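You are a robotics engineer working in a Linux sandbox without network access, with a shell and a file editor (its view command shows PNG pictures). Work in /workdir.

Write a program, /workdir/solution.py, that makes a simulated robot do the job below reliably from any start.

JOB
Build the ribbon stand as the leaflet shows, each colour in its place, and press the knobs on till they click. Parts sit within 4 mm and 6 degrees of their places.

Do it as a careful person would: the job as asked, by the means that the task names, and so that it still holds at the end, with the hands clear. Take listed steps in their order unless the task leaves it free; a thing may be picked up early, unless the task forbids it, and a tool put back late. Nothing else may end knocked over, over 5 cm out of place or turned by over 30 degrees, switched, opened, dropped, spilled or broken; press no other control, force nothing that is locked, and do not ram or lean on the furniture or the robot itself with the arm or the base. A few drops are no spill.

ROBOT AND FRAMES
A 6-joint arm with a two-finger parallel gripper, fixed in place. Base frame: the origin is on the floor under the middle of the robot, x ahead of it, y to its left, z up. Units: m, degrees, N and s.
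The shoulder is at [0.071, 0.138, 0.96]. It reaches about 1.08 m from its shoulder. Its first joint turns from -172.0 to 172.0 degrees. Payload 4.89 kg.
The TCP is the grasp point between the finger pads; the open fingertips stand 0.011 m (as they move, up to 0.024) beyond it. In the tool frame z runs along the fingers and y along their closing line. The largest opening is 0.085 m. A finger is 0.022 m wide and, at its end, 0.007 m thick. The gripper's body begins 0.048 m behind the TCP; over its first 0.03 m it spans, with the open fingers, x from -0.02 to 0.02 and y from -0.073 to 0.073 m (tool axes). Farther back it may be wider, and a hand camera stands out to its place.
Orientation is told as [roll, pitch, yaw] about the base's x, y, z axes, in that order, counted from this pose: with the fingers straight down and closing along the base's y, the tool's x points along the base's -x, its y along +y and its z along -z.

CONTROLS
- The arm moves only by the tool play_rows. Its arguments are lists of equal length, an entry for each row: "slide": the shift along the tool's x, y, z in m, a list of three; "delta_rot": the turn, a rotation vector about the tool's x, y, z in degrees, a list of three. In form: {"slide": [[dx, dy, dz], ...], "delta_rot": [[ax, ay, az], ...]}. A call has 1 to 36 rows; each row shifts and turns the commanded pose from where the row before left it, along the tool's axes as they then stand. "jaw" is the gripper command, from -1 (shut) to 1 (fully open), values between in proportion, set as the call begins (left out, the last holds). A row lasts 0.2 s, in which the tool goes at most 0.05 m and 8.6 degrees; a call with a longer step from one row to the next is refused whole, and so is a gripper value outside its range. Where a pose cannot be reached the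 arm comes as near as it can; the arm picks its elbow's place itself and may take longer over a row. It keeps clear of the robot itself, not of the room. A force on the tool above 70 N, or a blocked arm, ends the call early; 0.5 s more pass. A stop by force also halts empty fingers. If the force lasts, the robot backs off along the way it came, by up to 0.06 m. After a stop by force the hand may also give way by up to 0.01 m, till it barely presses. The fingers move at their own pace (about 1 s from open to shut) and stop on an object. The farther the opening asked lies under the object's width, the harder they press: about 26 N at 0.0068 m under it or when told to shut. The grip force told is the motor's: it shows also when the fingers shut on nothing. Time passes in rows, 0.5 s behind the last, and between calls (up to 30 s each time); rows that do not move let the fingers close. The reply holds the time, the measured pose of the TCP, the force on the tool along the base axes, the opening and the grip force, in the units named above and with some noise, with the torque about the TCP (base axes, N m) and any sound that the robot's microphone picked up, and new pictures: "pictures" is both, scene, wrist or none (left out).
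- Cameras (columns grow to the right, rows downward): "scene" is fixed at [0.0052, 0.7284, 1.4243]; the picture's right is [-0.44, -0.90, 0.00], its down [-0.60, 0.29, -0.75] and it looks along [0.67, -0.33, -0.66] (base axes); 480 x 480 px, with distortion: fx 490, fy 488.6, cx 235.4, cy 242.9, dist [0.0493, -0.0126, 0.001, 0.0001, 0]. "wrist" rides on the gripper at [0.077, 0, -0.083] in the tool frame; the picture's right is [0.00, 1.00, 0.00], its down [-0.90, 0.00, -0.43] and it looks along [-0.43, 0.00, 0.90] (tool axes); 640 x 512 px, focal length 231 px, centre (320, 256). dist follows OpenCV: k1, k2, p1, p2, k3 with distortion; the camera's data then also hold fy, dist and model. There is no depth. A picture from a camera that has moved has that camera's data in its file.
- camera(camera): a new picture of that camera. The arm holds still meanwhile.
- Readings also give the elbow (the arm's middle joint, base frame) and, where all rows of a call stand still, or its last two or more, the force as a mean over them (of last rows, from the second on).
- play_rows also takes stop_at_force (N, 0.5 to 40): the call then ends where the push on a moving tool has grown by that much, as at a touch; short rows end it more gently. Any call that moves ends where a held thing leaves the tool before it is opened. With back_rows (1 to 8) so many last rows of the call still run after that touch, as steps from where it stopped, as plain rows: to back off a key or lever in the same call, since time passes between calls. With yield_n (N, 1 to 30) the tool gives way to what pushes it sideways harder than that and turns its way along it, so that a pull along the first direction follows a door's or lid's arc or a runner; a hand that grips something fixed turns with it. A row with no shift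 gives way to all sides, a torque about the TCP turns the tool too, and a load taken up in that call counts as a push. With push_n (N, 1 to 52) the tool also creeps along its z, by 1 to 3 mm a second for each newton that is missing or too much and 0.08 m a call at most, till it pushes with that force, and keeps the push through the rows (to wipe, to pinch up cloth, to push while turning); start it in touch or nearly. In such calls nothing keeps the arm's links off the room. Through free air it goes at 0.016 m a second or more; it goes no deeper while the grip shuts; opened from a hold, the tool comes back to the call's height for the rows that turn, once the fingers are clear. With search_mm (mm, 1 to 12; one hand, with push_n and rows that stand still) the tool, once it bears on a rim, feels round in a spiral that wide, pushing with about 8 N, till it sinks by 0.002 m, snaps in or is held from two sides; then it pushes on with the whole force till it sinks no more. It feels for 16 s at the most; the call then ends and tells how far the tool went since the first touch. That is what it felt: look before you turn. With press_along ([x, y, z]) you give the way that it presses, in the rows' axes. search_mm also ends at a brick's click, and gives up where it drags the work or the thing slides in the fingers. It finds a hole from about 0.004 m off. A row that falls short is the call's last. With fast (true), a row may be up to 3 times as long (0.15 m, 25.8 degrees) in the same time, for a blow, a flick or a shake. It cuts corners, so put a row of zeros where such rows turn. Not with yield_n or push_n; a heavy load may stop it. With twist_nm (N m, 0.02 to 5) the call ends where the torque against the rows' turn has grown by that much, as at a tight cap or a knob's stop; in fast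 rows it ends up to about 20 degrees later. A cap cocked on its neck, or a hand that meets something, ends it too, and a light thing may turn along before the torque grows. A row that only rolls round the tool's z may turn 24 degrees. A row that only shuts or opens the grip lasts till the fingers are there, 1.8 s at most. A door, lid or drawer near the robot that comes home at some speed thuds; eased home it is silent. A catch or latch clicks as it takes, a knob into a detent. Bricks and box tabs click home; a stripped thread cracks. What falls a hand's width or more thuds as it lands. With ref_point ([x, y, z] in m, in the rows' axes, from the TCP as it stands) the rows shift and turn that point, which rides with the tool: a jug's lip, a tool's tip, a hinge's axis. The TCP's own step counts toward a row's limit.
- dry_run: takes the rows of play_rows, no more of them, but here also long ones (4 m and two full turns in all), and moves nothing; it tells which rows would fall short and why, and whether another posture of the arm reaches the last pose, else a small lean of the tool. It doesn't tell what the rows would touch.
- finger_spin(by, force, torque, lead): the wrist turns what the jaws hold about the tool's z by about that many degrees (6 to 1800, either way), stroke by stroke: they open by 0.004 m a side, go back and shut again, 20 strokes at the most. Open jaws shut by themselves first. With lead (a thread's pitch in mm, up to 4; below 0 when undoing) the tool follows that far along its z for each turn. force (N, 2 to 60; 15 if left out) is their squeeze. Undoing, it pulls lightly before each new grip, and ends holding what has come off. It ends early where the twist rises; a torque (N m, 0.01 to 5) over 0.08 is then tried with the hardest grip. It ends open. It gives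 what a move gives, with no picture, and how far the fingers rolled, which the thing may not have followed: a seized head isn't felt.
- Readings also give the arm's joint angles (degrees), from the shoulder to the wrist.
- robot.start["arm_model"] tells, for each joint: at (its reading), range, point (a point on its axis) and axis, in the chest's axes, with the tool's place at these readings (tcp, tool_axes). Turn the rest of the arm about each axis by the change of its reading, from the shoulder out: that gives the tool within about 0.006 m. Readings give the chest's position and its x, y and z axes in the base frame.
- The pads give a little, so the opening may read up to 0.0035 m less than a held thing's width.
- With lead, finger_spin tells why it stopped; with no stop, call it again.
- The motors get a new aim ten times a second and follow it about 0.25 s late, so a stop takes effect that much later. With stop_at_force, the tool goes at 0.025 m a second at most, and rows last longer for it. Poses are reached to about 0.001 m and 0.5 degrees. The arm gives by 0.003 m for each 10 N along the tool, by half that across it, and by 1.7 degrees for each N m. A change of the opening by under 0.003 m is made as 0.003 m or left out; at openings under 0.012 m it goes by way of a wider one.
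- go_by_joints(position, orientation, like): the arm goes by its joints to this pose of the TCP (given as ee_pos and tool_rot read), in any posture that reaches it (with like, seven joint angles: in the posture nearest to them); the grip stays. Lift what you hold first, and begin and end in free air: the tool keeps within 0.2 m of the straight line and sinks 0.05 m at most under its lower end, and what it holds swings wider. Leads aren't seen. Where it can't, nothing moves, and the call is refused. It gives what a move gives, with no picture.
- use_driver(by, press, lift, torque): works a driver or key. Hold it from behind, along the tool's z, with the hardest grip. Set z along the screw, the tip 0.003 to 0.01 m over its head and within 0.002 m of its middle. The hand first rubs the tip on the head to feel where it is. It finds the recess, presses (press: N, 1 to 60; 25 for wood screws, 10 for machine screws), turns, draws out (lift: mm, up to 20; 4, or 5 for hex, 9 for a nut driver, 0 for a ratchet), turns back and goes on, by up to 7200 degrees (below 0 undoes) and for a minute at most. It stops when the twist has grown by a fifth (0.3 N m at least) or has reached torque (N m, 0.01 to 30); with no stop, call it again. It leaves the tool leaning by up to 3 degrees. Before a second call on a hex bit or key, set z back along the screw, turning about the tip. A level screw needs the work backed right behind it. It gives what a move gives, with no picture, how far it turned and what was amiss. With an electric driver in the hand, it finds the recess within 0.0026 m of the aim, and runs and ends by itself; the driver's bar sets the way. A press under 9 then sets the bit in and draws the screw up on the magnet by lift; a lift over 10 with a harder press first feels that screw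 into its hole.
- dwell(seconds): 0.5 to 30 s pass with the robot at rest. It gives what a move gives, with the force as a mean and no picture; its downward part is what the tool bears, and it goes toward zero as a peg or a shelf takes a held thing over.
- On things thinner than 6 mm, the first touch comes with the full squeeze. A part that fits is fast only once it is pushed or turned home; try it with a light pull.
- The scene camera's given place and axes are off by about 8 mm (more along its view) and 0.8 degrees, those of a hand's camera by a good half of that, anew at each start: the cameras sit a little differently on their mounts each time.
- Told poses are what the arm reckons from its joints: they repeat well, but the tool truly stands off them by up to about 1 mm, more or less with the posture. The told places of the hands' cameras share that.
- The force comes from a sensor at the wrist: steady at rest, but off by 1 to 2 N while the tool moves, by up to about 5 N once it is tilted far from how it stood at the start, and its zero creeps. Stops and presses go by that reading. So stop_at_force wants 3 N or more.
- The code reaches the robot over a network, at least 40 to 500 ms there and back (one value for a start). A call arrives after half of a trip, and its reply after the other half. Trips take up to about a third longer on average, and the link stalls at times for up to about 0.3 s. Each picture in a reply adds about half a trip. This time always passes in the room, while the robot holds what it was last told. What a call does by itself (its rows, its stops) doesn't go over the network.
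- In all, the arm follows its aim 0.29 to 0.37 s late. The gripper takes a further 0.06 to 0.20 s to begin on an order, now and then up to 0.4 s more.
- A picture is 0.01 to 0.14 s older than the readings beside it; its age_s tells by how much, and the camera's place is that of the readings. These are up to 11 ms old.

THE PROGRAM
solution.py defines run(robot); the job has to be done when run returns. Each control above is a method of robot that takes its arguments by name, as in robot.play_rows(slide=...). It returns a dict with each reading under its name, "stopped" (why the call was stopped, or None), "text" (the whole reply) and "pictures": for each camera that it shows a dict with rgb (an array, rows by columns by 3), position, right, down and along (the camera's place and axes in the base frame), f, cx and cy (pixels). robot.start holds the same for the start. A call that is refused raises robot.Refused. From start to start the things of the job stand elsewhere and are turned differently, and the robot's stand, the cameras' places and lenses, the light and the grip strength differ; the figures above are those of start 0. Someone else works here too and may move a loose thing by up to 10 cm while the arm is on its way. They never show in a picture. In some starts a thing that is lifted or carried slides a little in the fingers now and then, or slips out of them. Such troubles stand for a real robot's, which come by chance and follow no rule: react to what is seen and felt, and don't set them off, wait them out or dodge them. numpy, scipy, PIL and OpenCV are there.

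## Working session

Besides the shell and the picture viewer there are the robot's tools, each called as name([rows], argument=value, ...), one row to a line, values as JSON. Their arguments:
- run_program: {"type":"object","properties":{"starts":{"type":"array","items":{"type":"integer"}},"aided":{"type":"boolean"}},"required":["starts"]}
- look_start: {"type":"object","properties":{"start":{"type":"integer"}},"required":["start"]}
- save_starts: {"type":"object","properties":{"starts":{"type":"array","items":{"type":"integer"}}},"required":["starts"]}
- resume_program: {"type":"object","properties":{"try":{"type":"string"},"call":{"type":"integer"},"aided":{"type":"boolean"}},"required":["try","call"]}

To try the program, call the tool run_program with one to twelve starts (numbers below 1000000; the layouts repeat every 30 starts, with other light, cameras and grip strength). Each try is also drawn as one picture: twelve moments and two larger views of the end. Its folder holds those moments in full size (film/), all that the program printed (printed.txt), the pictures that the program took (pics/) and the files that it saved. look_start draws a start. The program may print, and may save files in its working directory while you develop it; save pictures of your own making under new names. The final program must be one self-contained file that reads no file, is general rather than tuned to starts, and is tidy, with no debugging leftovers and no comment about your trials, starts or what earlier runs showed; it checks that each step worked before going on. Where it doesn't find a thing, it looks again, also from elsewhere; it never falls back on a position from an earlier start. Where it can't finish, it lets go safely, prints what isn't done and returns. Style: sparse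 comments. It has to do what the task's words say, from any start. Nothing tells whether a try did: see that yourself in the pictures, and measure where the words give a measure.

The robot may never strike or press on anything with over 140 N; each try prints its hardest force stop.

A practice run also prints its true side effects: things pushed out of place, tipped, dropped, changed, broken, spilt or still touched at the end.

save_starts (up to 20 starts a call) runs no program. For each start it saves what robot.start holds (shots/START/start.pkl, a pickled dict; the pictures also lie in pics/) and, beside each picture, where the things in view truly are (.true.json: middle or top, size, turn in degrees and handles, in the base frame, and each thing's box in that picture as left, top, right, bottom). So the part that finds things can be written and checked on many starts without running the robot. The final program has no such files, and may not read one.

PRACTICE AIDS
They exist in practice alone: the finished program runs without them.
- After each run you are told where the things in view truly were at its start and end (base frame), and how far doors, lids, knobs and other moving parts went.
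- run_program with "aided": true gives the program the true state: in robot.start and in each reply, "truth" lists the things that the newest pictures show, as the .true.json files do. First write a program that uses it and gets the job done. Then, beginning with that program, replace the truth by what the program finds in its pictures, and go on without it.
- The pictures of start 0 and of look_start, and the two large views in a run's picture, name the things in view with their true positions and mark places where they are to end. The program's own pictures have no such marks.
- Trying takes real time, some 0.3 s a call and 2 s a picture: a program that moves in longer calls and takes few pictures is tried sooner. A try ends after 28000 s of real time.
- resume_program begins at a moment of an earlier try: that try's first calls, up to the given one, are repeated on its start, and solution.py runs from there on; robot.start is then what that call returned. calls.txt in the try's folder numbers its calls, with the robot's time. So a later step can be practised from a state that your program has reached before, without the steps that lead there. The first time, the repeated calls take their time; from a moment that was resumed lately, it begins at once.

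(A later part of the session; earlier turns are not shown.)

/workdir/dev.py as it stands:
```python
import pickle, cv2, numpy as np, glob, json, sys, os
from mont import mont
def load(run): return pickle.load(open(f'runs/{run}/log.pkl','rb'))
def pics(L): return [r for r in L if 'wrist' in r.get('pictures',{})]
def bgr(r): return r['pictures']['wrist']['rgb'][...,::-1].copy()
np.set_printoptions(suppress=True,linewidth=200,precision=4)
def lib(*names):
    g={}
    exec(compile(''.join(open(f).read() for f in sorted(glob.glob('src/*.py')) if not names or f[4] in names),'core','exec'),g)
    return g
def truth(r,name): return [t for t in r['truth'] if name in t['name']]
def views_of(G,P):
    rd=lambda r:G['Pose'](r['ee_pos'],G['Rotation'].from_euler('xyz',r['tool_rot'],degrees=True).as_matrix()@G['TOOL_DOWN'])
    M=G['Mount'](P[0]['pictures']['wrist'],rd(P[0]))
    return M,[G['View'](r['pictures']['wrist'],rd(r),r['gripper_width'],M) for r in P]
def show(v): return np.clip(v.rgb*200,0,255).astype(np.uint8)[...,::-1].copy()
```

```bash
cd /workdir && ls && wc -l src/*.py tail.py dev.py && cat src/a_arm.py src/b_view.py
```

```text
dev.py
e1.py
e2.py
e3.py
e4.py
e5.py
e6.py
e7.py
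e8.py
ed.py
mk.sh
mont.py
old
pics
runs
shots
solution.py
src
start0
t1.py
t2.py
tail.py
v
  107 src/a_arm.py
  107 src/b_view.py
  118 src/c_fit.py
  200 src/d_find.py
  116 src/e_move.py
  304 src/f_job.py
   58 tail.py
   16 dev.py
 1026 total
"""Builds the ribbon stand: spindles, spools, top rail and knobs, guided by the wrist camera."""
import copy
import functools
import itertools

import cv2
import numpy as np
from scipy.ndimage import gaussian_filter1d
from scipy.optimize import least_squares
from scipy.spatial.transform import Rotation

UP = np.array([0.0, 0.0, 1.0])
TOOL_DOWN = np.diag([-1.0, 1.0, -1.0])


def norm(v):
    return float(np.linalg.norm(v))


def unit(v):
    return v / np.maximum(np.linalg.norm(v, axis=-1, keepdims=True), 1e-12)


def wrap(angle, period=360.0):
    return (angle + period / 2) % period - period / 2


def heading(v):
    return float(np.degrees(np.arctan2(v[1], v[0])))


def level(angle):
    return np.array([np.cos(np.radians(angle)), np.sin(np.radians(angle)), 0.0])


def turn(vector):
    return cv2.Rodrigues(np.radians(np.asarray(vector, float)))[0]


def turn_vector(matrix):
    return Rotation.from_matrix(matrix).as_rotvec(degrees=True)


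def hand_axes(yaw, lean=0.0):
    """Fingers down and leaning towards yaw; the camera rides on the opposite side."""
    return turn([0, 0, yaw]) @ turn([0, -lean, 0]) @ TOOL_DOWN


class Pose:
    def __init__(self, p=(0, 0, 0), R=None):
        self.p = np.array(p, float)
        self.R = np.eye(3) if R is None else np.array(R, float)

    def __mul__(self, other):
        return Pose(self.R @ other.p + self.p, self.R @ other.R)

    def __call__(self, points):
        return np.asarray(points, float) @ self.R.T + self.p

    def inv(self):
        return Pose(-self.R.T @ self.p, self.R.T)

    def shifted(self, by):
        return Pose(self.p + by, self.R)

    def at_height(self, z):
        return Pose([self.p[0], self.p[1], z], self.R)

    def gap(self, other):
        return norm(other.p - self.p), norm(turn_vector(self.R.T @ other.R))

    def towards(self, other, share):
        return Pose(self.p + share * (other.p - self.p), self.R @ turn(share * turn_vector(self.R.T @ other.R)))


class Kinematics:
    """Elbow-up solution of the arm, with link lengths taken from its model."""

    def __init__(self, start):
        model = start["arm_model"]
        point, axis = np.array(model["point"]), np.array(model["axis"])
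        side = axis[1]
        self.foot = np.array(start["chest position"]) + point[0]
        self.upper = norm(np.cross(point[3] - point[1], side))
        self.fore = norm(np.cross(point[4] - point[3], side))
        self.offset = float((point[5] - point[0]) @ side)
        self.wrist = abs(float((point[6] - point[5]) @ axis[5]))
        self.hand = abs(float((np.array(model["tcp"]) - point[5]) @ axis[6]))
        self.roll_range = model["range"][6]

    def solve(self, tool):
        """Returns spare reach, the last joint's angle and the centres of elbow and wrist joints."""
        x, y, z = tool.R.T
        w3 = tool.p - self.hand * z
        out = w3 - self.foot
        pan = heading(out) - np.degrees(np.arcsin(min(1.0, self.offset / norm(out[:2]))))
        ahead, side = level(pan), level(pan + 90)
        link = unit(np.cross(z, side))
        w2 = w3 - self.wrist * link
        w1 = w2 - self.offset * side
        span = w1 - self.foot
        length = norm(span)
        cosine = (self.upper ** 2 + length ** 2 - self.fore ** 2) / (2 * self.upper * length)
        rise = np.arctan2(span[2], span @ ahead) + np.arccos(np.clip(cosine, -1, 1))
        elbow = self.foot + self.upper * (np.cos(rise) * ahead + np.sin(rise) * UP)
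        roll = float(np.degrees(np.arctan2(link @ y, -link @ x)))
        return self.upper + self.fore - length, roll, (elbow, w1, w2, w3)


class Mount:
    """Where the wrist camera truly sits, compared with where it is told to be."""

    def __init__(self, picture, tool):
        self.on_tool = tool.inv() * self.told(picture)
        self.offset = np.zeros(3)
        self.error = Pose()

    @staticmethod
    def told(picture):
        axes = np.column_stack([picture["right"], picture["down"], picture["along"]])
        return Pose(picture["position"], Rotation.from_matrix(axes).as_matrix())

    def match_readings(self, views):
        terms = np.vstack([np.hstack([view.reading.R, np.eye(3)]) for view in views] + [0.3 * np.eye(6)[3:]])
        gaps = np.concatenate([view.told.p - view.reading.p for view in views] + [np.zeros(3)])
        solution = np.linalg.lstsq(terms, gaps, rcond=None)[0]
        axes = Rotation.from_matrix([view.reading.R.T @ view.told.R for view in views]).mean().as_matrix()
        self.on_tool, self.offset = Pose(solution[:3], axes), solution[3:]


class View:
    """A wrist picture, balanced so that the table is white, with its camera's pose."""

    def __init__(self, picture, reading, opening, mount):
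        self.told, self.reading, self.opening = Mount.told(picture), reading, opening
        self.f = picture["f"]
        self.centre = np.array([picture["cx"], picture["cy"]]) - 0.5
        raw = np.asarray(picture["rgb"], np.float32)
        few = raw[::4, ::4].reshape(-1, 3)
        high, low = few.max(1), few.min(1)
        pale = (high - low < 0.25 * high) & (high > 0.6 * np.percentile(high, 95))
        unclipped = pale & (high < 250)
        white = np.median(few[unclipped], axis=0) if unclipped.sum() > 50 else np.full(3, 200.0)
        white *= (np.percentile(few[pale, 1], 70) if pale.any() else 200.0) / white[1]
        self.rgb = raw / white.astype(np.float32)
        self.hsv = cv2.cvtColor(cv2.GaussianBlur(self.rgb, (0, 0), 0.6), cv2.COLOR_RGB2HSV)
        self.remount(mount)

    def remount(self, mount):
        camera = self.told.shifted(-mount.offset)
        self.tool, self.eye = camera * mount.on_tool.inv(), camera * mount.error
        self.free = np.ones(self.rgb.shape[:2], np.float32)
        for piece in hand_pieces(self.opening):
            self.paint(self.free, self.tool(piece), 0)

    def from_tool(self):
        other = copy.copy(self)
        other.tool, other.eye = Pose(), self.tool.inv() * self.eye
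        return other

    def project(self, points, eye=None):
        eye = eye or self.eye
        local = (np.asarray(points) - eye.p) @ eye.R
        return self.centre + self.f * local[..., :2] / np.maximum(local[..., 2:], 0.005)

    def rays(self, pixels):
        flat = (np.asarray(pixels, float) - self.centre) / self.f
        return unit(np.concatenate([flat, np.ones_like(flat[..., :1])], -1) @ self.eye.R.T)

    def sample(self, pixels, image=None):
        image = self.rgb if image is None else image
        if not pixels.size:
            return np.zeros(pixels.shape[:-1] + image.shape[2:])
        pixels = np.clip(pixels, -9, 2000).astype(np.float32)
        values = cv2.remap(image, pixels.reshape(len(pixels), -1, 2), None, cv2.INTER_LINEAR)
        return values.reshape(pixels.shape[:-1] + image.shape[2:])

    def shows(self, pixels, margin=5):
        """Which pixels are in the picture and not behind the hand."""
        size = np.array(self.free.shape[::-1])
        return ((pixels > margin) & (pixels < size - 1 - margin)).all(-1) & (self.sample(pixels, self.free) > 0.5)

    def paint(self, image, points, value):
        hull = cv2.convexHull(np.clip(self.project(points), -2e4, 2e4).astype(np.float32))
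        cv2.fillConvexPoly(image, np.round(hull).astype(np.int32), value)

    def coloured(self, hue, width, saturation):
        h, s, v = cv2.split(self.hsv)
        return ((np.abs(wrap(h - hue)) < width) & (s > saturation) & (s * v > 0.08)).astype(np.float32)


def grid(centre, reach, step):
    span = np.arange(-round(reach / step), round(reach / step) + 1) * step
    return np.dstack([*np.meshgrid(span, span), np.zeros((len(span),) * 2)]) + centre


PALM = -0.058


def fingertip(opening):
    """How far the fingertips stand beyond the TCP."""
    return 0.0243 - 0.0572 + np.sqrt(0.0572 ** 2 - (opening / 2 - 0.0058) ** 2)


def hand_pieces(opening):
    """Corners of the convex pieces of the hand: fingers, knuckles, inner links, outer links and palm."""
    y, z = opening / 2, fingertip(opening)
    profiles = [(0.011, [(y, z), (y + 0.007, z), (y + 0.015, z - 0.038), (y, z - 0.038)]),
                (0.014, [(y + 0.002, z - 0.038), (y + 0.015, z - 0.038), (y + 0.031, z - 0.047), (y + 0.031, z - 0.056)]),
                (0.020, [(y + 0.002, z - 0.041), (y + 0.013, z - 0.046), (0.022, -0.075), (0.010, -0.068)]),
                (0.014, [(y + 0.019, z - 0.05), (y + 0.031, z - 0.05), (0.061 + y / 4, -0.075), (0.03, -0.075)])]
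    pieces = [np.array([(x, side * a, b) for x in (-half, half) for a, b in profile])
              for half, profile in profiles for side in (-1, 1)]
    return pieces + [np.vstack([block(0.06, 0.026, -0.07, PALM), lathe((0.038, -0.075))])]
```

```bash
cd /workdir && cat src/c_fit.py src/d_find.py
```

```text
def circle(count):
    angle = np.arange(count) * 2 * np.pi / count
    return np.stack([np.cos(angle), np.sin(angle), np.zeros(count)], 1)


def lathe(*profile):
    return np.vstack([radius * circle(48) + z * UP for radius, z in profile])


def block(length, width, low, high):
    return np.array(list(itertools.product((-length / 2, length / 2), (-width / 2, width / 2), (low, high))))


class Shape:
    """What shows of a part: the outline of convex pieces and flat rings (centre, radius, sense),
    where the tint, a function of colour, falls off."""

    def __init__(self, tint, pieces=(), rings=(), shown=None):
        self.tint, self.pieces, self.rings, self.shown = tint, pieces, rings, shown

    def outline(self, view, pose):
        """Points in the part's frame, and the outward normals of their pictures."""
        points, normals = [], []
        flat = [view.project(pose(piece)).astype(np.float32) for piece in self.pieces]
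        hulls = [cv2.convexHull(pixels, returnPoints=False)[:, 0] for pixels in flat]
        for k, (piece, hull) in enumerate(zip(self.pieces, hulls)):
            after = np.roll(hull, -1)
            sides = flat[k][after] - flat[k][hull]
            lengths = np.linalg.norm(sides, axis=1)
            ends = np.cumsum(lengths)
            count = int(np.clip(ends[-1] / 2, 24, 160))
            along = (np.arange(count) + 0.5) * ends[-1] / count
            side = np.searchsorted(ends, along)
            back = ((ends[side] - along) / lengths[side])[:, None]
            spots = piece[after[side]] * (1 - back) + piece[hull[side]] * back
            out = unit(sides[side] @ np.array([[0.0, -1.0], [1.0, 0.0]]))
            keep = np.ones(count, bool) if self.shown is None else self.shown(spots)
            for other in set(range(len(hulls))) - {k}:
                keep &= [cv2.pointPolygonTest(flat[other][hulls[other]], tuple(pixel), True) < -0.5
                         for pixel in view.project(pose(spots))]
            points.append(spots[keep])
            normals.append(out[keep])
        for centre, radius, sense in self.rings:
            spokes = circle(int(np.clip(2000 * radius, 16, 48)))
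            spots = centre + radius * spokes
            across = np.cross(spots - pose.inv()(view.eye.p), np.cross(UP, spokes))
            across *= sense * np.sign((across * spokes).sum(1, keepdims=True))
            points.append(spots)
            normals.append(unit((across @ pose.R.T @ view.eye.R)[:, :2]))
        return np.vstack(points), np.vstack(normals)

    def edges(self, view, pose, reach):
        """Outline points, the edge found across each within reach (pixels), normals, and which were found."""
        points, normals = self.outline(view, pose)
        pixels = view.project(pose(points))
        shown = view.shows(pixels + 2 * normals, reach + 3)
        points, pixels, normals = points[shown], pixels[shown], normals[shown]
        if not len(points):
            return points, pixels, normals, np.zeros(0, bool)
        steps = np.arange(-reach - 2.5, reach + 2.51, 0.25)
        colours = view.sample(pixels[:, None] + steps[:, None] * normals[:, None])
        fall = -4 * gaussian_filter1d(self.tint(colours), 2.5, axis=1, order=1, mode="nearest")
        row, at = np.arange(len(points)), fall[:, 10:-10].argmax(1) + 10
        before, peak, behind = fall[row, at - 1], fall[row, at], fall[row, at + 1]
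        found = (peak >= np.maximum(before, behind)) & (peak > 0.03)
        offset = steps[at] + 0.125 * (before - behind) / np.minimum(before - 2 * peak + behind, -1e-6)
        return points, pixels + offset[:, None] * normals, normals, found


def fit(shape, views, pose, shift, tilt=(0, 0, 0), pivot=(0, 0, 0), reaches=(5, 3, 2), start=None):
    """Lays the shape's outline on the views' edges. shift (mm) and tilt (degrees) tell how far the pose
    may be off along and about each axis. Returns the pose and the share of the outline that matches,
    taken in its worst direction."""
    spread = np.array([*np.multiply(shift, 1e-3), *tilt, 0.25])
    anchor = pose(pivot)

    def posed(x):
        R = turn(x[3:6] * spread[3:6]) @ pose.R
        return Pose(anchor + x[:3] * spread[:3] - R @ pivot, R)

    x = np.zeros(7)
    if start is not None:
        x[:6] = np.r_[start(pivot) - anchor, turn_vector(start.R @ pose.R.T)] / np.maximum(spread[:6], 1e-9)
        x[spread == 0] = 0
    for reach in reaches:
        seen = [(view, *shape.edges(view, posed(x), reach)) for view in views]
        if sum(found.sum() for *_, found in seen) < 8:
            return pose, 0.0

        def misses(x):
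            now = posed(x)
            return x[6] * spread[6] + np.concatenate([((view.project(now(points)) - pixels) * normals).sum(1)[found]
                                                      for view, points, pixels, normals, found in seen])

        for scale in np.geomspace(reach / 2, reach / 4, 4):
            miss = misses(x)
            slope = np.stack([(misses(x + 0.01 * e) - miss) * 100 if s else 0 * miss
                              for e, s in zip(np.eye(7), spread)], 1)
            weighted = slope.T / (1 + (miss / scale) ** 2) ** 2
            x -= np.linalg.solve(weighted @ slope + np.eye(7), weighted @ miss + x)
    expected = np.vstack([normals for *_, normals, _ in seen])
    matched = np.vstack([normals[found] for *_, normals, found in seen])[np.abs(misses(x)) < 1]
    shares = np.linalg.eigvals(np.linalg.solve(expected.T @ expected + np.eye(2), matched.T @ matched))
    return posed(x), float(shares.real.min())


def warmth(rgb):
    return rgb[..., 0] - rgb[..., 2]


def redness(rgb):
    return rgb[..., 0] - 1.5 * rgb[..., 1]


def dye(rgb):
    return -rgb.min(-1)


class Kind:
    """A kind of part. Its frame is in the middle of its underside. Colour is hue, hue range and least
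    saturation; solids are (length, width, bottom, top), round where the width is None."""

    def __init__(self, name, family, colour, solids, shape):
        self.name, self.family, self.colour, self.solids, self.shape = name, family, colour, solids, shape
        self.height = solids[-1][3]
        self.width = solids[0][1] or solids[0][0]
        self.middle = self.height / 2 * UP
        self.pieces = [block(*solid) if solid[1] else lathe((solid[0] / 2, solid[2]), (solid[0] / 2, solid[3]))
                       for solid in solids]


def spool(colour, hue, height):
    rings = [(height * UP, 0.0245, 1), (height * UP, 0.0134, -1)]
    return Kind(colour + " spool", "spool", (hue, 15, 0.22), [(0.056, None, 0, height)], Shape(dye, rings=rings))


PITCH = 0.088
SHOULDER = 0.096
WOOD = (30, 14, 0.28)
BASE = Kind("base", "base", WOOD, [(0.28, 0.1, 0, 0.028)], Shape(warmth, [block(0.28, 0.1, 0.002, 0.028)]))
RAIL = Kind("top rail", "rail", WOOD, [(0.224, 0.026, 0, 0.01)], Shape(warmth, [block(0.224, 0.026, 0, 0.01)]))
SPINDLE = Kind("spindle", "spindle", WOOD, [(0.016, None, 0, SHOULDER), (0.008, None, SHOULDER, 0.116)],
               Shape(warmth, [lathe((0.0068, 0), (0.008, 0.0012), (0.008, 0.0952), (0.007, 0.0962)),
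                              lathe((0.004, 0.09), (0.004, 0.1145), (0.0025, 0.116))]))
RACKED_SPINDLE = Shape(warmth, SPINDLE.shape.pieces, shown=lambda points: points[:, 2] > 0.035)
KNOB = Kind("knob", "knob", (352, 14, 0.35), [(0.024, None, 0, 0.023)],
            Shape(redness, [lathe((0.0102, 0), (0.0102, 0.012)),
                            lathe((0.0102, 0.007), (0.0118, 0.0145), (0.0118, 0.0192), (0.0085, 0.0227))]))
RED, ORANGE = spool("red", 0, 0.033), spool("orange", 23, 0.033)
GREEN, YELLOW, PINK = spool("green", 132, 0.022), spool("yellow", 50, 0.022), spool("pink", 324, 0.022)
BLUE, PURPLE = spool("blue", 225, 0.033), spool("purple", 261, 0.033)
SPOOLS = [RED, GREEN, BLUE, ORANGE, YELLOW, PURPLE, PINK]


def peaks(score, least, apart, count):
    score, found = score.copy(), []
    while len(found) < count and score.max() > least:
        row, column = np.unravel_index(score.argmax(), score.shape)
        found.append((row, column))
        cv2.circle(score, (int(column), int(row)), apart, 0, -1)
    return found


def contrast(image, inner, outer):
    return cv2.filter2D(image, -1, inner / inner.sum() - outer / outer.sum())


def face_colour(view, centre):
    """The spool whose colour shows on a level face with this centre, if any."""
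    colours = view.sample(view.project(centre + 0.019 * circle(32)))
    hue, saturation, _ = cv2.cvtColor(np.median(colours, 0)[None, None], cv2.COLOR_RGB2HSV)[0, 0]
    kind = min(SPOOLS, key=lambda kind: abs(wrap(kind.colour[0] - hue)))
    return kind if saturation > 0.15 and abs(wrap(kind.colour[0] - hue)) < 25 else None


def find_spools(view, table):
    """The spools that lie flat on the table in one view, by the rings on their faces."""
    places = grid([*view.tool.p[:2], table + 0.028], 0.6, 0.002)
    radius = np.linalg.norm(grid((0, 0, 0), 0.028, 0.002), axis=2)
    score = contrast(dye(view.sample(view.project(places))), abs(radius - 0.019) < 0.0045,
                     (abs(radius - 0.0262) < 0.0014) | (abs(radius - 0.0116) < 0.0014))
    found = {}
    for at in peaks(score, 0.1, 20, 16):
        kind = face_colour(view, places[at])
        if kind and kind not in found and view.shows(view.project(places[at] + 0.026 * circle(12))).all():
            sight = places[at] - view.eye.p
            face = view.eye.p + sight * (table + kind.height - view.eye.p[2]) / sight[2]
            pose, match = fit(kind.shape, [view], Pose(face - kind.height * UP), (5, 5, 8), reaches=(2, 1.5))
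            if match > 0.78:
                found[kind] = pose
    return found


def calibrate(mount, views, table):
    """Sets the camera's mounting error so that the spools agree between views. Returns the table's height."""
    mount.match_readings(views)
    sightings, spots = [], []
    for view in views:
        view.remount(mount)
        for kind, pose in find_spools(view, table).items():
            if norm(pose.p - view.eye.p) < 0.5:
                known = [k for k, (other, p) in enumerate(spots) if other is kind and norm((p - pose.p)[:2]) < 0.03]
                if not known:
                    spots.append((kind, pose.p))
                points, pixels, normals, found = kind.shape.edges(view, pose, 1.5)
                sightings.append((view, (known or [len(spots) - 1])[0], points[found], pixels[found], normals[found]))

    def misses(x):
        error = Pose(x[:3] * 1e-3, turn(x[3:6]))
        return [x[7] + ((view.project(points + np.r_[spots[k][1][:2], table] + 1e-3 * x[[8 + 2 * k, 9 + 2 * k, 6]],
                                      view.told.shifted(-mount.offset) * error) - pixels) * normals).sum(1)
                for view, k, points, pixels, normals in sightings]

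    x = np.zeros(8 + 2 * len(spots))
    prior = np.r_[0.3, 0.3, 0.2, 3, 3, 3, 1.5, np.full(len(x) - 7, 0.01)]
    while len({id(sighting[0]) for sighting in sightings}) >= 5:
        x = least_squares(lambda x: np.concatenate(misses(x) + [prior * x]), x, loss="soft_l1").x
        errors = [np.sqrt(np.mean(miss ** 2)) for miss in misses(x)]
        if max(errors) < 0.6:
            mount.error = Pose(x[:3] * 1e-3, turn(x[3:6]))
            for view in views:
                view.remount(mount)
            return table + x[6] * 1e-3
        del sightings[int(np.argmax(errors))]
    return None


def occupancy(views, masks, places):
    """For each place, the share of the views that show it in which it has the mask's colour."""
    votes = seen = 0
    for view, mask in zip(views, masks):
        pixels = view.project(places)
        votes = votes + view.sample(pixels, mask * view.free)
        seen = seen + view.sample(pixels, view.free)
    return votes / np.maximum(seen, min(2, len(views)))


def best_views(views, kind, pose, count=3):
    corners = pose(np.vstack(kind.pieces))
    showing = [view for view in views if view.shows(view.project(corners)).mean() > 0.7]
    return sorted(showing, key=lambda view: norm(view.eye.p - pose.p))[:count]


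def find_standing(kind, views, masks, centre, reach, count):
    """Poses of upright parts of a kind whose undersides are at the centre's height, the best first."""
    length, width = kind.solids[0][:2]
    step = 0.004 if width else 0.003
    heights = (0.045, 0.065, 0.085) if kind is SPINDLE else (0.6 * kind.height,)
    places = grid(centre, reach, step)
    filled = np.min([occupancy(views, masks, places + z * UP) for z in heights], 0) ** 2
    near = grid((0, 0, 0), 0.55 * length + 0.03, step)
    yaws = np.arange(0, 180, 4) if width else [0]
    scores = []
    for yaw in yaws:
        outside = (np.maximum(abs(near @ level(yaw)) - length / 2, abs(near @ level(yaw + 90)) - width / 2)
                   if width else np.linalg.norm(near, axis=2) - length / 2)
        scores.append(contrast(filled, outside < -0.002, abs(outside - 0.016) < 0.007))
    found = []
    for at in peaks(np.max(scores, 0), 0.2, int(0.02 / step), count + 5):
        pose = Pose(places[at], turn([0, 0, yaws[np.argmax([score[at] for score in scores])]]))
        pose, match = fit(RACKED_SPINDLE if kind is SPINDLE else kind.shape, best_views(views, kind, pose), pose,
                          (6, 6, 0.5), (0, 0, 3 if width else 0), reaches=(7, 4, 2) if width else (3, 2))
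        if match > 0.42 and all(norm(pose.p - other.p) > 0.015 for _, other in found):
            found.append((match, pose))
    return [pose for _, pose in sorted(found, key=lambda item: -item[0])[:count]]


def label_contrast(views, base):
    """How much redder the middle of the base's -y side is than the rest of it; None if no view shows it."""
    face = base(np.array([[(x, -0.05, z) for x in np.linspace(-0.09, 0.09, 37)] for z in (0.01, 0.015, 0.02)]))
    middle = np.abs(np.linspace(-0.09, 0.09, 37)) < 0.036
    votes = []
    for view in views:
        sight = view.eye.p - face[1, 18]
        pixels = view.project(face)
        if -unit(sight) @ base.R[:, 1] * 0.016 * view.f / norm(sight) > 2.5 and view.shows(pixels[:, middle]).mean() > 0.8:
            wood = view.sample(pixels, view.coloured(32, 14, 0.3))
            red = view.sample(pixels, view.coloured(350, 24, 0.15))
            if wood[:, ~middle].mean() > 0.5:
                votes.append(red[:, middle].mean() - wood[:, middle].mean())
    return float(np.median(votes)) if votes else None


def find_leaflet(views, table):
    """The leaning sheet, from print matched between views: a pose with x along its foot and y up its slope."""
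    sift, matcher = cv2.SIFT_create(contrastThreshold=0.025), cv2.BFMatcher()
    marks = [sift.detectAndCompute(np.clip(view.rgb.mean(2) * 210, 0, 255).astype(np.uint8),
                                   view.free.astype(np.uint8)) for view in views]
    cloud = []
    for (a, (spots_a, codes_a)), (b, (spots_b, codes_b)) in itertools.combinations(zip(views, marks), 2):
        if norm(a.eye.p - b.eye.p) < 0.12 or min(len(spots_a), len(spots_b)) < 2:
            continue
        for best, second in matcher.knnMatch(codes_a, codes_b, 2):
            if best.distance < 0.8 * second.distance:
                u, v = a.rays(spots_a[best.queryIdx].pt), b.rays(spots_b[best.trainIdx].pt)
                s, t = np.linalg.lstsq(np.column_stack([u, -v]), b.eye.p - a.eye.p, rcond=None)[0]
                point = a.eye.p + s * u
                if 0.1 < s < 1 and norm(point - b.eye.p - t * v) < 0.003 and 0.01 < point[2] - table < 0.3:
                    cloud.append(point)
    cloud, on_sheet = np.array(cloud), np.zeros(0, bool)
    if len(cloud) < 20:
        return None
    for a, b, c in cloud[np.random.default_rng(0).integers(len(cloud), size=(600, 3))]:
        normal = unit(np.cross(b - a, c - a))
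        close = (np.abs((cloud - a) @ normal) < 0.005) & (np.linalg.norm(cloud - (a + b + c) / 3, axis=1) < 0.3)
        if 0.15 < abs(normal[2]) < 0.8 and close.sum() > on_sheet.sum():
            on_sheet = close
    if on_sheet.sum() < 20:
        return None
    middle = cloud[on_sheet].mean(0)
    normal = np.linalg.svd(cloud[on_sheet] - middle, full_matrices=False)[2][2]
    normal *= np.sign(normal[2])
    along = unit(np.cross(UP, normal))
    slope = np.cross(normal, along)
    middle = middle + along * np.mean(np.percentile((cloud[on_sheet] - middle) @ along, (2, 98)))
    return Pose(middle - slope * (middle[2] - table) / slope[2], np.column_stack([along, slope, normal]))
```

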